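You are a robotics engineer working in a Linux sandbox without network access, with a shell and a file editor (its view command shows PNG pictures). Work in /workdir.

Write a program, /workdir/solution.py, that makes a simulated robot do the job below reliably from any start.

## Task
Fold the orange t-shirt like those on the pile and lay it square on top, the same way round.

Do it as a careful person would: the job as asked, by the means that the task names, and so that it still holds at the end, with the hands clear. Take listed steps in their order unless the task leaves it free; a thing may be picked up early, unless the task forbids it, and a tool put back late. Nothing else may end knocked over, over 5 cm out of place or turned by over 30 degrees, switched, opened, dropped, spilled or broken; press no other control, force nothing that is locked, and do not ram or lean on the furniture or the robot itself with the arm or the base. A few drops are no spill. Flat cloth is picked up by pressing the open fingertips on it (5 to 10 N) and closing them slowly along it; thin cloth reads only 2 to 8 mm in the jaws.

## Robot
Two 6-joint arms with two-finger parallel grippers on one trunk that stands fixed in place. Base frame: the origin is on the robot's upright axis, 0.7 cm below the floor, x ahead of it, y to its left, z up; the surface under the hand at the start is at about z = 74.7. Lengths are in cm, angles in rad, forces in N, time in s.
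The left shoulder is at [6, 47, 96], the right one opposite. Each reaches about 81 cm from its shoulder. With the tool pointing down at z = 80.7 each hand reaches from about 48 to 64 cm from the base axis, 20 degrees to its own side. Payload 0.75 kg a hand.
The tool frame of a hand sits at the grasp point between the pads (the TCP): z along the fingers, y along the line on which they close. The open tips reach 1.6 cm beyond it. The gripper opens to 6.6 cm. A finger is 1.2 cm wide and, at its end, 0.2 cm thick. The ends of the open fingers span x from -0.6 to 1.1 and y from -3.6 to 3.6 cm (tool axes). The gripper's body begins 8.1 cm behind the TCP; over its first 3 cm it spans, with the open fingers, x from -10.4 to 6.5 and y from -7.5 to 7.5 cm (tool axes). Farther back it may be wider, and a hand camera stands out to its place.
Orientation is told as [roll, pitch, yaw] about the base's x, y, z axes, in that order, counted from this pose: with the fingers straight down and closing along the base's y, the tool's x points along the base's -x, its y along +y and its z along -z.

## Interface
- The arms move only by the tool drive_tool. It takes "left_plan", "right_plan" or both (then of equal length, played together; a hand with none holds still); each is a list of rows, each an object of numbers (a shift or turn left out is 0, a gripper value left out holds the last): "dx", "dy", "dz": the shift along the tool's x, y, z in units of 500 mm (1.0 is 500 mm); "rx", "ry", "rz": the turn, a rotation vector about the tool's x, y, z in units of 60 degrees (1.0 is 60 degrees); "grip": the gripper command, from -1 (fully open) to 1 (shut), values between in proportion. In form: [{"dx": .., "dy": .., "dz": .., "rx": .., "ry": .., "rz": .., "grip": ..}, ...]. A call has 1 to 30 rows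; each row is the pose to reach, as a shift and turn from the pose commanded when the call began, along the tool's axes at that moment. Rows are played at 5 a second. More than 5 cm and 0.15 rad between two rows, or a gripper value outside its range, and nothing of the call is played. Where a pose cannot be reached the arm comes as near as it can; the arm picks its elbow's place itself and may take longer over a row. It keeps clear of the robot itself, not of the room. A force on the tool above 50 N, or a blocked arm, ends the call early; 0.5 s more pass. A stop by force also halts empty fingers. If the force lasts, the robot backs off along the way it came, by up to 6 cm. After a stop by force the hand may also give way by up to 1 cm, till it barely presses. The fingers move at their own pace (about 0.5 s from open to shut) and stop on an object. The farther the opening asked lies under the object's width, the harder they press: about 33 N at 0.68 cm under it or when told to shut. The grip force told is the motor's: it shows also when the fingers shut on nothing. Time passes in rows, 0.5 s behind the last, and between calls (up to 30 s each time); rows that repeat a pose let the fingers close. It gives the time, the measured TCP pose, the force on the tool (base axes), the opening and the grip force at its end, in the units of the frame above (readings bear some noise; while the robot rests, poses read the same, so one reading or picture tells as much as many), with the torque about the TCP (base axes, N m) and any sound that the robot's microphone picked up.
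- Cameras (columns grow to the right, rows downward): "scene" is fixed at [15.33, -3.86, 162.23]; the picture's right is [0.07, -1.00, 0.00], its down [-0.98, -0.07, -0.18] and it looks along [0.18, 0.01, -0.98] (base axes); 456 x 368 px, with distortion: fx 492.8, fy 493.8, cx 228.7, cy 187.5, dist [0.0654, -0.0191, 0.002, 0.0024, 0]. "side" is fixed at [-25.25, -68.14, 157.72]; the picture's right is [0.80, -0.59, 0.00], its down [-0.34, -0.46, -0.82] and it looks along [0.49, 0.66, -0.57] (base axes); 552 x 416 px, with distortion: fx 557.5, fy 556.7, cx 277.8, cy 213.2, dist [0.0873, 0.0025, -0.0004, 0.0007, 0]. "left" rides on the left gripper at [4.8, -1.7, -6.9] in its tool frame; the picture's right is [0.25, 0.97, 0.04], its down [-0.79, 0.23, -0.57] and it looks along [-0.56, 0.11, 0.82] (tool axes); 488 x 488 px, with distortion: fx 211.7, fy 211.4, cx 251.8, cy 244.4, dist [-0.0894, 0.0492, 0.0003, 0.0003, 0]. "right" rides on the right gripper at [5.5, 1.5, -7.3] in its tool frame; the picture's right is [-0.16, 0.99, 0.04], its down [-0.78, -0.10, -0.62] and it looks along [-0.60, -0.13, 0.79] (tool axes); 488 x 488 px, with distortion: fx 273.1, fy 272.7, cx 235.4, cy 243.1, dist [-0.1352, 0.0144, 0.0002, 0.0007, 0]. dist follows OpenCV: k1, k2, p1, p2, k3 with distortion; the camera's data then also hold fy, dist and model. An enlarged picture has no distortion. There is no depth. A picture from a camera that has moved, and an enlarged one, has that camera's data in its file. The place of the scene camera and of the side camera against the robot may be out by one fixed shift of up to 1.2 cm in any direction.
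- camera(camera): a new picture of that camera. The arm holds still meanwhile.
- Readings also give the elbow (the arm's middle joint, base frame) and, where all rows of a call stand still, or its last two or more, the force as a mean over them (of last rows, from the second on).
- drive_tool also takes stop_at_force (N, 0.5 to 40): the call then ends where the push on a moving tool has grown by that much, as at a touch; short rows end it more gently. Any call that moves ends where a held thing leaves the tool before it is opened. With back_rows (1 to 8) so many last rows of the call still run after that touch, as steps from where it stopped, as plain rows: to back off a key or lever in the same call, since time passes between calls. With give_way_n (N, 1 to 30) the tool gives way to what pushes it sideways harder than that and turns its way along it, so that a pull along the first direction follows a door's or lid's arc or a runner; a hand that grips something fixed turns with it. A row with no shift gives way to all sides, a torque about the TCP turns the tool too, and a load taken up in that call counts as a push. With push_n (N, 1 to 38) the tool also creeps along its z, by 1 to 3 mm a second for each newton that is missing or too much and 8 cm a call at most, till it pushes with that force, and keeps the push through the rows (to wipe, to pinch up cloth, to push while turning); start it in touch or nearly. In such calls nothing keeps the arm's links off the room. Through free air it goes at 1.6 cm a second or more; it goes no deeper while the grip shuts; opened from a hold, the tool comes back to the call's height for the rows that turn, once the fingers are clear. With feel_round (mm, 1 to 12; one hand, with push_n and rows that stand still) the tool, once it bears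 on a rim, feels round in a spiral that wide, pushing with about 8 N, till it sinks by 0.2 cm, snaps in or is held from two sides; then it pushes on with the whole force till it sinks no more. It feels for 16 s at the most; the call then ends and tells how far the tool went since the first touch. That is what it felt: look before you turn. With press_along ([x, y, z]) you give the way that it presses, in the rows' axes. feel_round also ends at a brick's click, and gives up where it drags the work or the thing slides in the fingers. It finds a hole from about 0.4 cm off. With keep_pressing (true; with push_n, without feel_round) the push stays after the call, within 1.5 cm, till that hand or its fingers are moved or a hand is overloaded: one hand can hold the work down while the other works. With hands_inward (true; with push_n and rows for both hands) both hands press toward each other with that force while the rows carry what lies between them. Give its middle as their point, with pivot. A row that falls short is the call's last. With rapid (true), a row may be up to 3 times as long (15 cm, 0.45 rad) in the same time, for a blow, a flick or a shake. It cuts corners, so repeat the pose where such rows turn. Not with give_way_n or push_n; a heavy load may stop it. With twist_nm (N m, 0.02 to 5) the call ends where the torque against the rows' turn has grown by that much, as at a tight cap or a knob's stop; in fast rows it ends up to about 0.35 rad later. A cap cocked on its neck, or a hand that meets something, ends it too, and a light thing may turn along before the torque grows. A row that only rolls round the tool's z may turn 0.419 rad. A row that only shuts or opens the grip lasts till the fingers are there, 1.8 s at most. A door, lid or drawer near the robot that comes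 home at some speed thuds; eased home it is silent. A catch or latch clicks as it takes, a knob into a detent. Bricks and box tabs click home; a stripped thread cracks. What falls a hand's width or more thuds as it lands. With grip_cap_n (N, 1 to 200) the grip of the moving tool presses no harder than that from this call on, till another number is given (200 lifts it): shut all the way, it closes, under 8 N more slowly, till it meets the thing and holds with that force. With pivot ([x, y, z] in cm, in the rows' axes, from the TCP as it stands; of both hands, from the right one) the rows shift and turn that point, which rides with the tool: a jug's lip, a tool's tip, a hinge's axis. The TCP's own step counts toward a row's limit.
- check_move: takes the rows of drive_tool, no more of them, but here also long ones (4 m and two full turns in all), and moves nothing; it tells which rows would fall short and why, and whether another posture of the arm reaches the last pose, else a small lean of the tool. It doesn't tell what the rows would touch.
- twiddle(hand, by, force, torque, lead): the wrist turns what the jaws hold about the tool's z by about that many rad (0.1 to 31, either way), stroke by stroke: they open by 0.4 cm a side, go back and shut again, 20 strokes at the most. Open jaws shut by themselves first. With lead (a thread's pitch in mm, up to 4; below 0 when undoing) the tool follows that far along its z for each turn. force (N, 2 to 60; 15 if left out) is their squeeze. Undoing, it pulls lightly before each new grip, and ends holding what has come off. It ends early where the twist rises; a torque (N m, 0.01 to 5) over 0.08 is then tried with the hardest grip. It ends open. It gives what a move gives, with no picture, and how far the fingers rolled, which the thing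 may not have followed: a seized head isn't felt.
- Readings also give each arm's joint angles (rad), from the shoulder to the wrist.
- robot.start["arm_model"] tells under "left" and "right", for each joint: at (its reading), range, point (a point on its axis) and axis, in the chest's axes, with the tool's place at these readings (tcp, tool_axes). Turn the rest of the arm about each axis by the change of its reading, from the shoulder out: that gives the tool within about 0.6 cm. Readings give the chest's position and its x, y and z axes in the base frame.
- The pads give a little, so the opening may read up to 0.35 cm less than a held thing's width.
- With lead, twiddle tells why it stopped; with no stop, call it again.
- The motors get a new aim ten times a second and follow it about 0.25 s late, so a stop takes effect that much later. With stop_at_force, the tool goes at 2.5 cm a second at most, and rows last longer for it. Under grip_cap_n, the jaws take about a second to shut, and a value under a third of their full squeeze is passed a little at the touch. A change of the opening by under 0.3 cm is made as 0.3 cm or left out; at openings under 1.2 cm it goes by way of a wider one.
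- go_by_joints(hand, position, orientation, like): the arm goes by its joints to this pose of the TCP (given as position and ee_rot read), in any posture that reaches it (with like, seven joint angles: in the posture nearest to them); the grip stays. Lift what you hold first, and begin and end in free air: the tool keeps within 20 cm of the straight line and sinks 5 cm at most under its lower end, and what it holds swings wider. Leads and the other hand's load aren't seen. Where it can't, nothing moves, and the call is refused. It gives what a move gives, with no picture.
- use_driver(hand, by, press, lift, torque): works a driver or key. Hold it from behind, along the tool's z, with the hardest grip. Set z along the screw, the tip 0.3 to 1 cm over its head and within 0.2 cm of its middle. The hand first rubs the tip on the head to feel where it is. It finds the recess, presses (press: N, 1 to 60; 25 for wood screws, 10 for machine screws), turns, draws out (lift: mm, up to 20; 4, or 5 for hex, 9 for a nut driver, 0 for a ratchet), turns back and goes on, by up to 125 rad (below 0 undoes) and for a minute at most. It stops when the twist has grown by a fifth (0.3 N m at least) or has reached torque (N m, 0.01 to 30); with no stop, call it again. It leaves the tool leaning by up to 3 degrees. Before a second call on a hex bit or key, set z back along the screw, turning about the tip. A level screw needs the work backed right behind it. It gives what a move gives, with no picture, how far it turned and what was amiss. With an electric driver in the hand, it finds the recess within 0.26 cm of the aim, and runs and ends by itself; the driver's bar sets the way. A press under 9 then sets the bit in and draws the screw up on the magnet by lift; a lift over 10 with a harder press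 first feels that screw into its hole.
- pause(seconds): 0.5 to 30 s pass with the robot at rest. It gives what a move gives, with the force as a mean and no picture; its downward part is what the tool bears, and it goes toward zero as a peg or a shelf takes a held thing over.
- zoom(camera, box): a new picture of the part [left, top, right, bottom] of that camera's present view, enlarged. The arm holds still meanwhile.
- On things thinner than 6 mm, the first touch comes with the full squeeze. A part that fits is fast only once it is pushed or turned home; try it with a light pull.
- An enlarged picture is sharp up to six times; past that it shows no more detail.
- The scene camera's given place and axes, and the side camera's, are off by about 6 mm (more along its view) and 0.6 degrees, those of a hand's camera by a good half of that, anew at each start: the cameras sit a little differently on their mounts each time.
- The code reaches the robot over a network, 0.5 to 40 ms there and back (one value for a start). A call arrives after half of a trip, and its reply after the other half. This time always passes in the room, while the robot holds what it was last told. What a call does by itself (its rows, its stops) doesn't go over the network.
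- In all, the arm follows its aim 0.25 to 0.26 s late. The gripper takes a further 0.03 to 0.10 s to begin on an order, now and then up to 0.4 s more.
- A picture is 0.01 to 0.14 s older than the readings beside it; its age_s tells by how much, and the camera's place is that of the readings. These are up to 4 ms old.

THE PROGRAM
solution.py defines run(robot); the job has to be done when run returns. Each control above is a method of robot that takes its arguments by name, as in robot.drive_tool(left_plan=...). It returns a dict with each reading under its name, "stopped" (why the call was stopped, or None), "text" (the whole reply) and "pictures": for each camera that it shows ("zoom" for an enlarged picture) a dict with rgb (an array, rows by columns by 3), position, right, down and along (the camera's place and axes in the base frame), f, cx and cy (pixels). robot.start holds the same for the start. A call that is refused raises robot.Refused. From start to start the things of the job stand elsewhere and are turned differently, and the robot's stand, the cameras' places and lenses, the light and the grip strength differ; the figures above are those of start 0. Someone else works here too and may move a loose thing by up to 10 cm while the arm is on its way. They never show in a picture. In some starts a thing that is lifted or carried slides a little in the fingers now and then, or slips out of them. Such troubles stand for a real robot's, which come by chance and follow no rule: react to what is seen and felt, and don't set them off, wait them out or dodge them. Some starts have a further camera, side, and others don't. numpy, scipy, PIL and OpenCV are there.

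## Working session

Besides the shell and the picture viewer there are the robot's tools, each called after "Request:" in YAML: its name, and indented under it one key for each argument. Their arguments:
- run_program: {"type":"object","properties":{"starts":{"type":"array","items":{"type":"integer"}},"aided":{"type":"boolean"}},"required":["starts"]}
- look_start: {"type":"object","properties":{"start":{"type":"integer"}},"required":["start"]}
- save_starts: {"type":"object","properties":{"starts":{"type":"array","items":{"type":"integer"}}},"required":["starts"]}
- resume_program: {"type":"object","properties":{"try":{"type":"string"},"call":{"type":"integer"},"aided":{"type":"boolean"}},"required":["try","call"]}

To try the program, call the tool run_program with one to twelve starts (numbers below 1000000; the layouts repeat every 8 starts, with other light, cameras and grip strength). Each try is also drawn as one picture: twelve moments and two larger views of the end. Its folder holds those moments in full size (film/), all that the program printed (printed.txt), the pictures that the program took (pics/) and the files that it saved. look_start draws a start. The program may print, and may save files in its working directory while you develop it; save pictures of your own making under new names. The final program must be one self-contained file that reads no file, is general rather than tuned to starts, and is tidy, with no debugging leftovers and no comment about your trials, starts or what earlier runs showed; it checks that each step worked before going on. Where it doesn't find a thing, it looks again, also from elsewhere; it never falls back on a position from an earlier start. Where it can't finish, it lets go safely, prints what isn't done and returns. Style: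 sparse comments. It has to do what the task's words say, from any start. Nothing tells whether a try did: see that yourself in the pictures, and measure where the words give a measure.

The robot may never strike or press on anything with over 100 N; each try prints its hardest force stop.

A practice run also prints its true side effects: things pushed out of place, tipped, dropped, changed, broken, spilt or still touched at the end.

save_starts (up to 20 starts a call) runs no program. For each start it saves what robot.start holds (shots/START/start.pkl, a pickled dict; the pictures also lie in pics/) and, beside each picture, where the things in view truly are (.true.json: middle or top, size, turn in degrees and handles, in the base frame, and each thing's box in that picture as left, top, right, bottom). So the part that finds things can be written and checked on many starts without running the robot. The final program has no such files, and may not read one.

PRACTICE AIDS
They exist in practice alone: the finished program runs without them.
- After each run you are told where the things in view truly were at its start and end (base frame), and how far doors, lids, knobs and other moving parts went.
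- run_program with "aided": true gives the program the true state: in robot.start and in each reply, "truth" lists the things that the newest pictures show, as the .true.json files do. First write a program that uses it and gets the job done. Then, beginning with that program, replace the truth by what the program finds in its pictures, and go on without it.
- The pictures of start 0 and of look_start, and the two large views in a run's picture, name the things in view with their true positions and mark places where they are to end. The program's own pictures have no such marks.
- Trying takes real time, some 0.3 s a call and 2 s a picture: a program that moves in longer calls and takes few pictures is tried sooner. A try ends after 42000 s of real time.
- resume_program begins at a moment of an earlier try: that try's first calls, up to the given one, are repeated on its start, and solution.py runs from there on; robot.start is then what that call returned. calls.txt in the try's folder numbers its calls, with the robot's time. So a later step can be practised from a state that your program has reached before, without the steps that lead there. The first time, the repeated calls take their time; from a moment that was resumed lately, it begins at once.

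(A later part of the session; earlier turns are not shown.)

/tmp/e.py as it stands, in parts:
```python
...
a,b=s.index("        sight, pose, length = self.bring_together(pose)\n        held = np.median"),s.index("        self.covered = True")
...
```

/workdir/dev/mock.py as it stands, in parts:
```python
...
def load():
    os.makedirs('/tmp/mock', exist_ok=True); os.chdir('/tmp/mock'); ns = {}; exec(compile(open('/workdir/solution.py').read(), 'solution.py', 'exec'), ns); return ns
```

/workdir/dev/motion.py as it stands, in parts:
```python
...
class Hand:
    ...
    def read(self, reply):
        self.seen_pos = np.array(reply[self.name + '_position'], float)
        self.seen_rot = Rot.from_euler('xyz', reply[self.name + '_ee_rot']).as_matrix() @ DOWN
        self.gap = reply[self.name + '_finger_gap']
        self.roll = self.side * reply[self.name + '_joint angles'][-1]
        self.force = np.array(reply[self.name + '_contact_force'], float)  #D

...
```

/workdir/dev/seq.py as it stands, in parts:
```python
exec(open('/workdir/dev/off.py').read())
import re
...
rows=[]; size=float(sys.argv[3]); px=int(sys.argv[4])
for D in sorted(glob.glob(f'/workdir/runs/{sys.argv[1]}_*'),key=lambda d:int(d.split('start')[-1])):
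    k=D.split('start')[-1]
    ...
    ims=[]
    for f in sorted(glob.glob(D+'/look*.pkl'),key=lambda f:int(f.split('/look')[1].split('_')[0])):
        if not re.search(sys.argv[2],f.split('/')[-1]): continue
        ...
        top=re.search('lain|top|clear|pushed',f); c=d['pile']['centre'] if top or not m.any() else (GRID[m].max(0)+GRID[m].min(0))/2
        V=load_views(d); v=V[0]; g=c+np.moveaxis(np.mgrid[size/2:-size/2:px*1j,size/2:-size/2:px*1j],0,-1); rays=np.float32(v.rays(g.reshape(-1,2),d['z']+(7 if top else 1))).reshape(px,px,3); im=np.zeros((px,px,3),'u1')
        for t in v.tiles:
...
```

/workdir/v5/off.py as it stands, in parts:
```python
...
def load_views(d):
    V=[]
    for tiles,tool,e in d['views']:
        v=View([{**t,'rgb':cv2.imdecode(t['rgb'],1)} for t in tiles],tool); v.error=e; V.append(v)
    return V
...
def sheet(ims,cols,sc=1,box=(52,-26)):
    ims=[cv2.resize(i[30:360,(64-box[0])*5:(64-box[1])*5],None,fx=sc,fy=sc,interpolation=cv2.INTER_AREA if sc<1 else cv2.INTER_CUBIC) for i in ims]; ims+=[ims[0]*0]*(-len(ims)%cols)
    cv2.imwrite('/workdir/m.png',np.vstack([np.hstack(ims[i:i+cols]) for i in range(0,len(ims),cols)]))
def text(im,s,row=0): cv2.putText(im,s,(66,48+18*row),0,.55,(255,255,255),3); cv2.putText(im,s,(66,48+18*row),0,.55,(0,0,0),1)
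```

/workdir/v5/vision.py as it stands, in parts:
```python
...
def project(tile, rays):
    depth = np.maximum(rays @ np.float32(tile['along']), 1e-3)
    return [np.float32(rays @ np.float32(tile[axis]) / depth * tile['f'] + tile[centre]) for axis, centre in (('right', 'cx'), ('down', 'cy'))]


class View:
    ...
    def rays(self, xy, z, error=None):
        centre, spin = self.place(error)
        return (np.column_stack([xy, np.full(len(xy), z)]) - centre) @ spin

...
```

```bash
cd /workdir/dev; grep -A16 "^sleeve" /workdir/runs/048_start104/log.txt | cut -c1-130 | head -64; grep "^SIDES\|^DO\|^pinch\|^span\|LOOK.*open" /workdir/runs/048_start98/log.txt | sed 's/np.float32//g' | cut -c1-170 | sed -n 8,50p
```

```text
sleeve 1 [[-12.5  17.5]] 9.3369618021019 [[60.04  2.76]]
pinch left [59.67 19.08] -89 [ 0. -5.  1.]
  l t318.2 (4s) cmd [59.3 23.6 80.4] err [-0.2  0.  -0.6] F [ 1.4 -0.4  1.8] gap 4.92 
  l t318.9 (7s) cmd [59.6 21.6 77.7] err [-0.5  0.6 -0.9] F [-11.    6.4   4. ] gap 4.91 
  l t319.7 (16s) cmd [59.9 21.  78.1] err [-0.5  0.6 -1.2] F [-12.5   7.2   3.2] gap 4.92 
  l t322.2 (55s) cmd [60.  18.5 78.1] err [ 0.2  0.9 -1.5] F [-12.5   8.3   7.8] gap 0.00 {'push_n': 6}
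  l t324.2 (42s) cmd [60.  18.5 87.5] err [-0.4  0.5 -3.4] F [ 9.7 -5.8 -2.3] gap 4.47 
pinch left [59.71 17.48] -89 [ 0. -5.  1.]
  l t326.0 (3s) cmd [59.4 22.  80.4] err [-0.2  0.1 -1.2] F [ 1.9 -0.8  1.5] gap 5.07 
  l t326.7 (4s) cmd [59.6 19.9 78.4] err [-0.6  0.5 -1.7] F [-12.9   6.8   3.2] gap 5.07 
  l t327.5 (13s) cmd [60.  19.5 78.9] err [-0.5  0.6 -1.9] F [-13.9   7.9   1.3] gap 5.07 
  l t329.6 (40s) cmd [60.2 17.8 77.5] err [-0. -0. -0.] F [-4.4  2.7  4.6] gap 0.86 {'push_n': 6}
  ! None ['left hand out of reach, approached as far as the arm can: row 8 (row 8: joint 2 at its end (1 is at the shoulder); shor
  l t331.4 (35s) cmd [59.1 10.9 85.3] err [-0.4  0.  -2.8] F [ 12.7 -10.5  -3.1] gap 0.00 
  l t332.3 (4s) cmd [59.5 10.9 88.1] err [-0.6 -0.  -3.3] F [-0.9  0.  -3.7] gap 0.00 
SETBACK a hand has no hold of the cloth
  l t334.5 (1s) cmd [59.5 10.9 98.1] err [-0.1 -0.4 -3. ] F [ 7.3 -6.5 -0.3] gap 6.54 
--
sleeve 1 [[-12.5  17.3]] 9.3369618021019 [[60.82  1.71]]
pinch left [60.87 17.63] -90 [  0. -12.  -0.]
  l t387.9 (4s) cmd [60.4 22.1 80.4] err [-0.2  0.1 -0.7] F [ 1.6 -0.9  2.3] gap 4.97 
  l t388.6 (8s) cmd [60.5 20.  77.8] err [-0.4  0.7 -0.9] F [-10.3   7.    3.3] gap 4.96 
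  l t389.4 (16s) cmd [60.8 19.5 78. ] err [-0.3  0.7 -1.1] F [-13.1   6.6   3.1] gap 4.96 
  l t391.9 (51s) cmd [60.8 17.  78. ] err [ 0.4  1.  -1.2] F [-12.1   8.2   8.1] gap 0.21 {'push_n': 6}
  l t393.7 (34s) cmd [59.8  8.6 85.9] err [-0.5  0.6 -3.5] F [-2.1  2.6 -2.4] gap 0.20 
  l t394.6 (17s) cmd [60.6  9.1 88.6] err [-0.7  0.3 -3.8] F [ 6.4 -6.2 -3.7] gap 0.20 
over [[-0.1, -0.3, 8.8]]
  l t396.0 (25s) cmd [60.6  4.4 84.2] err [-0.3  0.7 -2. ] F [-11.2  10.5   1.8] gap 0.20 
over [[0.4, 0.5, 6.3]]
  l t397.2 (22s) cmd [60.1  1.2 79.9] err [-0.1  0.7 -2. ] F [-6.6  7.1  3.6] gap 0.20 
over [[0.1, 0.0, 2.0]]
  l t398.8 (32s) cmd [60.1 -2.2 80.5] err [ 0.   0.7 -1.8] F [0.9 0.5 1.8] gap 2.50 
  l t400.0 (21s) cmd [60.1 -2.2 90.5] err [-0.1  0.8 -4.4] F [-0.5  0.9 -3.9] gap 2.50 
  l t404.5 (5s) cmd [ 30.  45. 112.] err [ 0.5 -0.  -0.7] F [4.8 0.  3.5] gap 6.59 
sleeve -1 [[-12.5 -17. ]] 9.3369618021019 [[60.82 -1.34]]
pinch right [ 60.77 -16.67] 90 [ -0. -12.  -0.]
  r t408.2 (2s) cmd [ 60.2 -21.2  80.4] err [-0.3  0.1 -0.5] F [1.2 1.8 2.9] gap 5.00 
  r t409.0 (7s) cmd [ 60.5 -19.3  77.6] err [-0.3 -0.8 -0.7] F [-11.3  -7.8   4.4] gap 4.99 
  r t409.7 (16s) cmd [ 60.5 -18.4  77.8] err [-0.2 -0.9 -0.8] F [-12.8  -8.5   4.5] gap 4.99 
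  r t412.3 (56s) cmd [ 60.5 -15.9  77.8] err [ 0.4 -1.1 -1.1] F [-11.8  -9.2   7.2] gap 0.00 {'push_n': 6}
  r t414.2 (37s) cmd [ 60.6 -15.9  87.3] err [-0.4 -0.7 -3.2] F [ 5.1  2.2 -2.7] gap 4.50 
pinch right [ 60.77 -15.07] 90 [ -0. -12.  -0.]
  r t416.0 (8s) cmd [ 60.2 -19.6  80.4] err [-0.2 -0.1 -0.9] F [1.7 0.4 2.6] gap 5.10 
  r t416.7 (4s) cmd [ 60.5 -17.4  78. ] err [-0.5 -0.7 -1.4] F [-12.2  -7.8   1.7] gap 5.10 
  r t417.5 (14s) cmd [ 60.8 -16.9  78.5] err [-0.5 -0.7 -1.5] F [-14.4  -8.9   2.1] gap 5.10 
  r t419.9 (41s) cmd [ 61.  -15.7  76.7] err [-0. -0. -0.] F [11.6  6.2  7.1] gap 0.00 {'push_n': 6}
  ! None ['right hand out of reach, approached as far as the arm can: row 9 (row 9: joint 2 at its end (1 is at the shoulder); sho
SETBACK a hand has no hold of the cloth
  l t421.4 (25s) cmd [ 30.  45. 122.] err [-0.   0.  -0.7] F [-4.6  0.1 -5.2] gap 6.59 
  r t421.4 (25s) cmd [ 61.  -15.7  86.7] err [-0.8  0.7 -2.2] F [13.3  7.8 -1.6] gap 6.60 
  l t425.2 (4s) cmd [ 30.  45. 112.] err [ 0.2 -0.  -0.3] F [ 5.1 -1.   3.8] gap 6.59 
pinch left [41.21  7.95] -111 [  0.   0. -21.]
span 42.0 reached 41.3
span 45.0 reached 44.2
span 48.0 reached 46.9
span 51.0 reached 48.9
span 54.0 reached 50.8
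LOOK 5 open area 1111 [[51.2, -17.0, 73.9], [39.8, -19.5, 74.2], [47.3, 12.1, 76.4], [55.6, 12.0, 73.8]] [34.8, 26.7, 74.2] 0.63 real 999
SIDES [((-1.0), 118, [56.0, 12.0], [60.0, -11.0], False)] up False
DO loosen
pinch left [52.13 11.25] -165 [ -0.  -5. -75.]
pinch right [42.55 -7.71] 94 [0. 0. 4.]
span 42.0 reached 40.9
span 45.0 reached 43.7
span 48.0 reached 46.6
span 51.0 reached 49.5
span 54.0 reached 52.0
span 57.0 reached 54.3
LOOK 7 open area 1043 [[46.8, -5.4, 74.3], [35.4, -23.9, 74.7], [60.9, -10.1, 74.5], [30.4, 21.6, 74.6]] [52.0, 16.0, 75.0] 0.59 real 1349
SIDES [((-1.0), 48, [61.0, -11.0], [31.0, -28.0], False)] up True
pinch left [31.41 18.7 ] -48 [   0.    0. -138.]
pinch right [ 32.33 -23.9 ] 88 [ 0.  0. -2.]
DO lay_taut
span 42.0 reached 40.9
span 45.0 reached 43.6
span 48.0 reached 46.6
span 51.0 reached 49.7
span 54.0 reached 52.3
span 57.0 reached 54.6
LOOK 8 open area 983 [[48.3, -6.5, 75.5], [35.0, -24.9, 74.1], [59.1, -9.4, 74.5], [30.1, 22.0, 75.8]] [50.3, 17.1, 74.4] 0.55 real 1655
SIDES [((-1.0), 52, [59.0, -10.0], [31.0, -29.0], False)] up True
pinch left [45.95 15.88] -122 [  0.   0. -32.]
pinch right [56.18 -8.16] 147 [ -0. -17.  57.]
DO lay_taut
span 42.0 reached 35.4
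LOOK 9 open area 1061 [[49.6, 6.1, 74.6], [60.2, -9.2, 73.9], [31.3, -15.5, 76.5], [40.3, 17.3, 74.6]] [29.0, 11.7, 73.9] 0.58 real 1875
SIDES [] up False
DO loosen
pinch right [ 59.76 -10.21] 159 [  0. -24.  48.]
pinch left [43.08  9.05] -74 [ 0.  0. 16.]
span 42.0 reached 41.0
span 45.0 reached 43.9
span 48.0 reached 46.8
span 51.0 reached 50.0
```

```bash
cd /workdir/dev; cat > crop.py <<'EOF'
exec(open('/workdir/dev/off.py').read())
import re
# crop.py RUN tagregex x y height sizex sizey pxpercm cols [starts]
x,y,h,sx,sy,k=map(float,sys.argv[3:9]); cols=int(sys.argv[9]); ims=[]
for D in sorted(glob.glob(f'/workdir/runs/{sys.argv[1]}_*'),key=lambda d:int(d.split('start')[-1])):
    s=D.split('start')[-1]
    if sys.argv[10:] and s not in sys.argv[10:]: continue
    for f in sorted(glob.glob(D+'/look*.pkl'),key=lambda f:int(f.split('/look')[1].split('_')[0])):
        if not re.search(sys.argv[2],f.split('/')[-1]): continue
        d=pickle.load(open(f,'rb')); v=load_views(d)[0]; g=np.array([x,y])+np.moveaxis(np.mgrid[sx/2:-sx/2:-1/k,sy/2:-sy/2:-1/k],0,-1); rays=np.float32(v.rays(g.reshape(-1,2),d['z']+h)).reshape(*g.shape[:2],3); im=np.zeros(rays.shape,'u1')
        for t in v.tiles:
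            u,w=project(t,rays); ok=(u>1)&(w>1)&(u<t['rgb'].shape[1]-2)&(w<t['rgb'].shape[0]-2); im[ok]=cv2.remap(t['rgb'],u,w,cv2.INTER_CUBIC)[ok]
        im=np.ascontiguousarray(im[...,::-1]); cv2.putText(im,s+' '+f.split('look')[-1][:-4],(2,12),0,.45,(255,255,255),1); ims.append(im)
ims+=[ims[0]*0]*(-len(ims)%cols); cv2.imwrite('/workdir/m.png',np.vstack([np.hstack(ims[i:i+cols]) for i in range(0,len(ims),cols)]))
EOF
cat > cat.py <<'F'
import cv2,numpy as np,sys
I=[cv2.imread(f'/workdir/{n}.png') for n in sys.argv[1:]]; w=max(a.shape[1] for a in I); cv2.imwrite('/workdir/m.png',np.vstack([np.pad(i,((0,0),(0,w-i.shape[1]),(0,0))) for i in I]))
F
python3 crop.py 048 strip 30.5 0.5 1 14 26 15 4 96 97 99 100 101 102 106 107; cp ../m.png ../m1.png;  python3 crop.py 048 drawn 42 0.5 1 48 39 10 4; python3 cat.py m1 m
```

```text
(no output)
```

View /workdir/m.png

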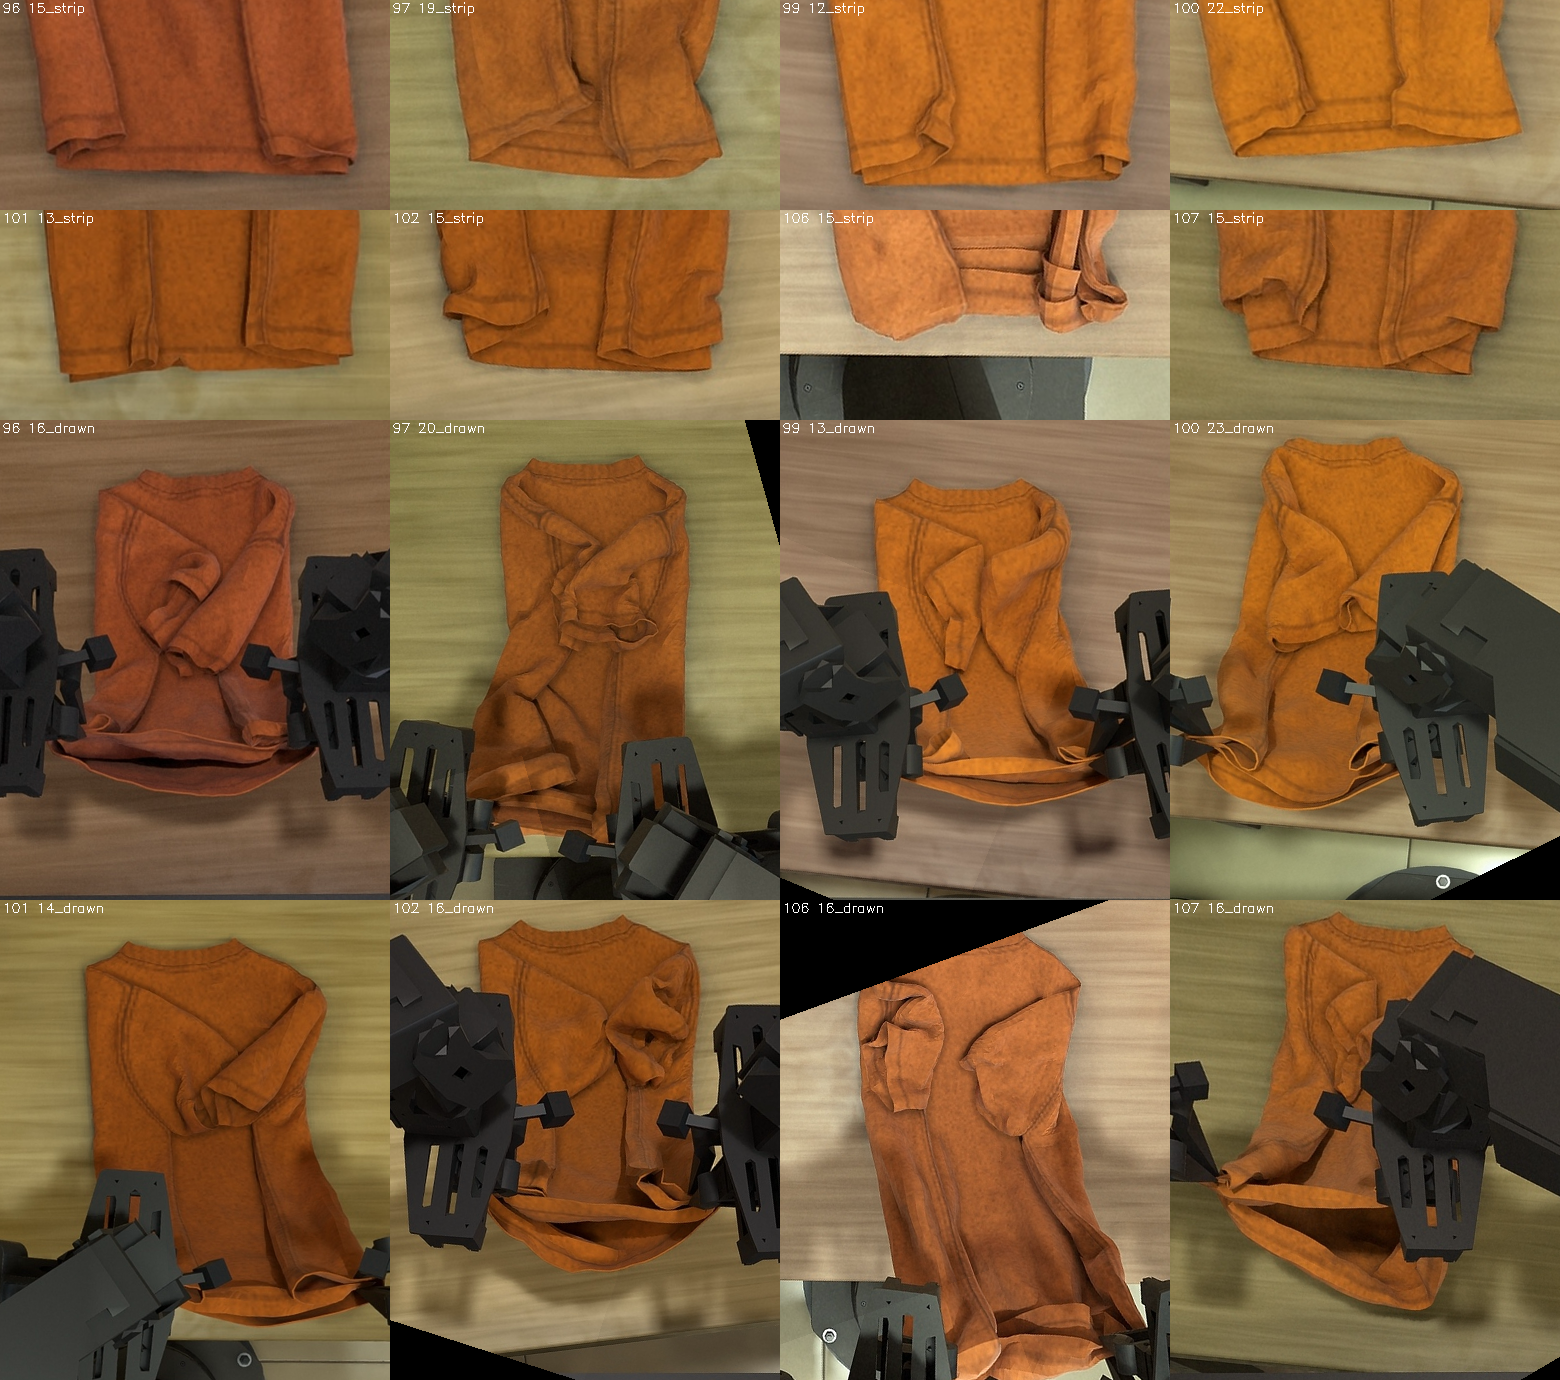

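```bash
cd /workdir/dev; python3 - <<'EOF'
import pickle,glob,numpy as np
f=sorted(glob.glob('/workdir/runs/048_start96/look*top.pkl'))[0]
for t in pickle.load(open(f,'rb'))['truth']: print({k:v for k,v in t.items() if k!='box'})
for f in sorted(glob.glob('/workdir/runs/04[5-8]*/look*.pkl')):
    if any(k in f for k in ('packet','top','strip')):
        t=[t for t in pickle.load(open(f,'rb'))['truth'] if 'own_corners' in t]
        if t: print(f[14:-4],t[0].get('size'),end='; ')
EOF
echo; grep -h "^strip" /workdir/runs/048*/log.txt | sed 's/widths.*middles//'
```

```text
{'name': 'orange t-shirt', 'centre': [40.2, -16.3, 81.4], 'corners': [[30.5, -25.9, 80.8], [52.0, -27.1, 81.0], [53.4, -8.4, 81.7], [30.4, -6.0, 80.6]], 'top_z': 84.0, 'own_corners': [[52.2, -13.3, 82.7], [50.6, -22.1, 82.1], [43.1, -16.9, 79.9], [32.1, -11.7, 81.1]], 'lies_open': 0.27, 'neck': [51.0, -14.6, 81.8]}
{'name': 'folded orange t-shirt', 'centre': [40.0, -16.6, 79.1], 'corners': [[30.3, -25.3, 80.0], [48.1, -26.9, 78.7], [52.6, -9.2, 79.8], [31.4, -6.6, 78.0]], 'top_z': 80.7}
{'name': 'folded orange t-shirt', 'centre': [40.3, -17.1, 77.2], 'corners': [[28.3, -23.6, 76.8], [49.4, -27.0, 78.5], [52.8, -8.9, 77.3], [30.7, -7.7, 78.1]], 'top_z': 78.7}
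{'name': 'folded orange t-shirt', 'centre': [41.1, -16.5, 75.5], 'corners': [[28.9, -22.6, 75.1], [49.9, -26.8, 76.6], [54.0, -8.7, 75.3], [31.8, -6.9, 76.2]], 'top_z': 76.7}
045_start91/look03_strip None; 045_start91/look05_packet None; 045_start91/look06_packet None; 045_start91/look07_packet None; 045_start91/look08_packet None; 045_start91/look17_top None; 045_start91/look21_top None; 046_start91/look03_strip None; 046_start91/look05_packet None; 046_start91/look06_packet None; 046_start91/look07_packet None; 047_start91/look03_strip None; 047_start91/look05_packet None; 047_start91/look06_packet None; 047_start91/look07_packet None; 047_start91/look40_top None; 048_start100/look22_strip None; 048_start100/look24_packet None; 048_start100/look25_packet None; 048_start100/look26_packet None; 048_start100/look38_top None; 048_start101/look13_strip None; 048_start101/look15_packet None; 048_start101/look16_packet None; 048_start101/look17_packet None; 048_start102/look15_strip None; 048_start102/look17_packet None; 048_start102/look18_packet None; 048_start102/look19_packet None; 048_start103/look13_strip None; 048_start106/look15_strip None; 048_start106/look17_packet None; 048_start106/look18_packet None; 048_start106/look19_packet None; 048_start106/look30_top None; 048_start107/look15_strip None; 048_start107/look17_packet None; 048_start107/look18_packet None; 048_start96/look15_strip None; 048_start96/look17_packet None; 048_start96/look18_packet None; 048_start96/look19_packet None; 048_start96/look30_top None; 048_start97/look19_strip None; 048_start97/look21_packet None; 048_start97/look22_packet None; 048_start97/look23_packet None; 048_start97/look30_packet None; 048_start97/look37_packet None; 048_start99/look12_strip None; 048_start99/look14_packet None; 048_start99/look15_packet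 None; 048_start99/look16_packet None; 048_start99/look23_packet None; 048_start99/look30_packet None; 
strip [76.42  1.99] 0.1977887896075273  [-0.55 -0.35 -0.25 -0.05  0.1   0.25  0.15  0.15  0.2   0.1  -0.1  -0.55 -1.05] hems [-49.1 -48.4]
strip [74.92  1.27] 1.621544588116976  [-0.05 -0.15 -0.15 -0.1   0.05  0.1   0.15  0.1   0.2   0.2   0.3  -0.4  -0.65] hems [-48.5 -48. ]
strip [73.86  0.89] 0.5342484494208198  [ 0.    0.05  0.1   0.15  0.1  -0.15 -0.25 -0.25 -0.05  0.2   0.2   0.05  0.  ] hems [-46.2 -46.9]
strip [74.64  3.71] 3.894505751238455  [ 0.2   0.1  -0.    0.05 -0.   -0.1  -0.1  -0.05 -0.1  -0.4  -0.25  0.35  0.85] hems [-47.3 -48. ]
strip [75.17  1.98] 2.6601064126561047  [ 0.1   0.65  0.25  0.1   0.05 -0.15 -0.25 -0.25 -0.2   0.15  0.45  0.3  -0.1 ] hems [-45.3 -45.2]
strip [75.43 -0.63] -2.049933406110004  [-0.15 -0.2  -0.05  0.05  0.15  0.15  0.1   0.15  0.25  0.2  -0.1  -0.6  -0.45] hems [-47.4 -48.1]
strip [73.9   3.36] 3.4630305564956068  [-0.35 -0.2  -0.05  0.15  0.1  -0.05 -0.2  -0.1   0.    0.1   0.1  -0.05 -0.1 ] hems [-47.1 -48.4]
strip [73.3  -0.17] -1.1328814351955245  [-0.1   0.4   0.1   0.05  0.15  0.25  0.05 -0.05 -0.25 -0.15 -0.15 -0.    0.25] hems [-46.9 -47.6]
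strip [73.8   2.96] 4.291072276101563  [-0.05 -0.05 -0.1  -0.1  -0.25 -0.3  -0.2  -0.1   0.    0.2   0.5   0.4   0.2 ] hems [-48.2 -48.8]
```

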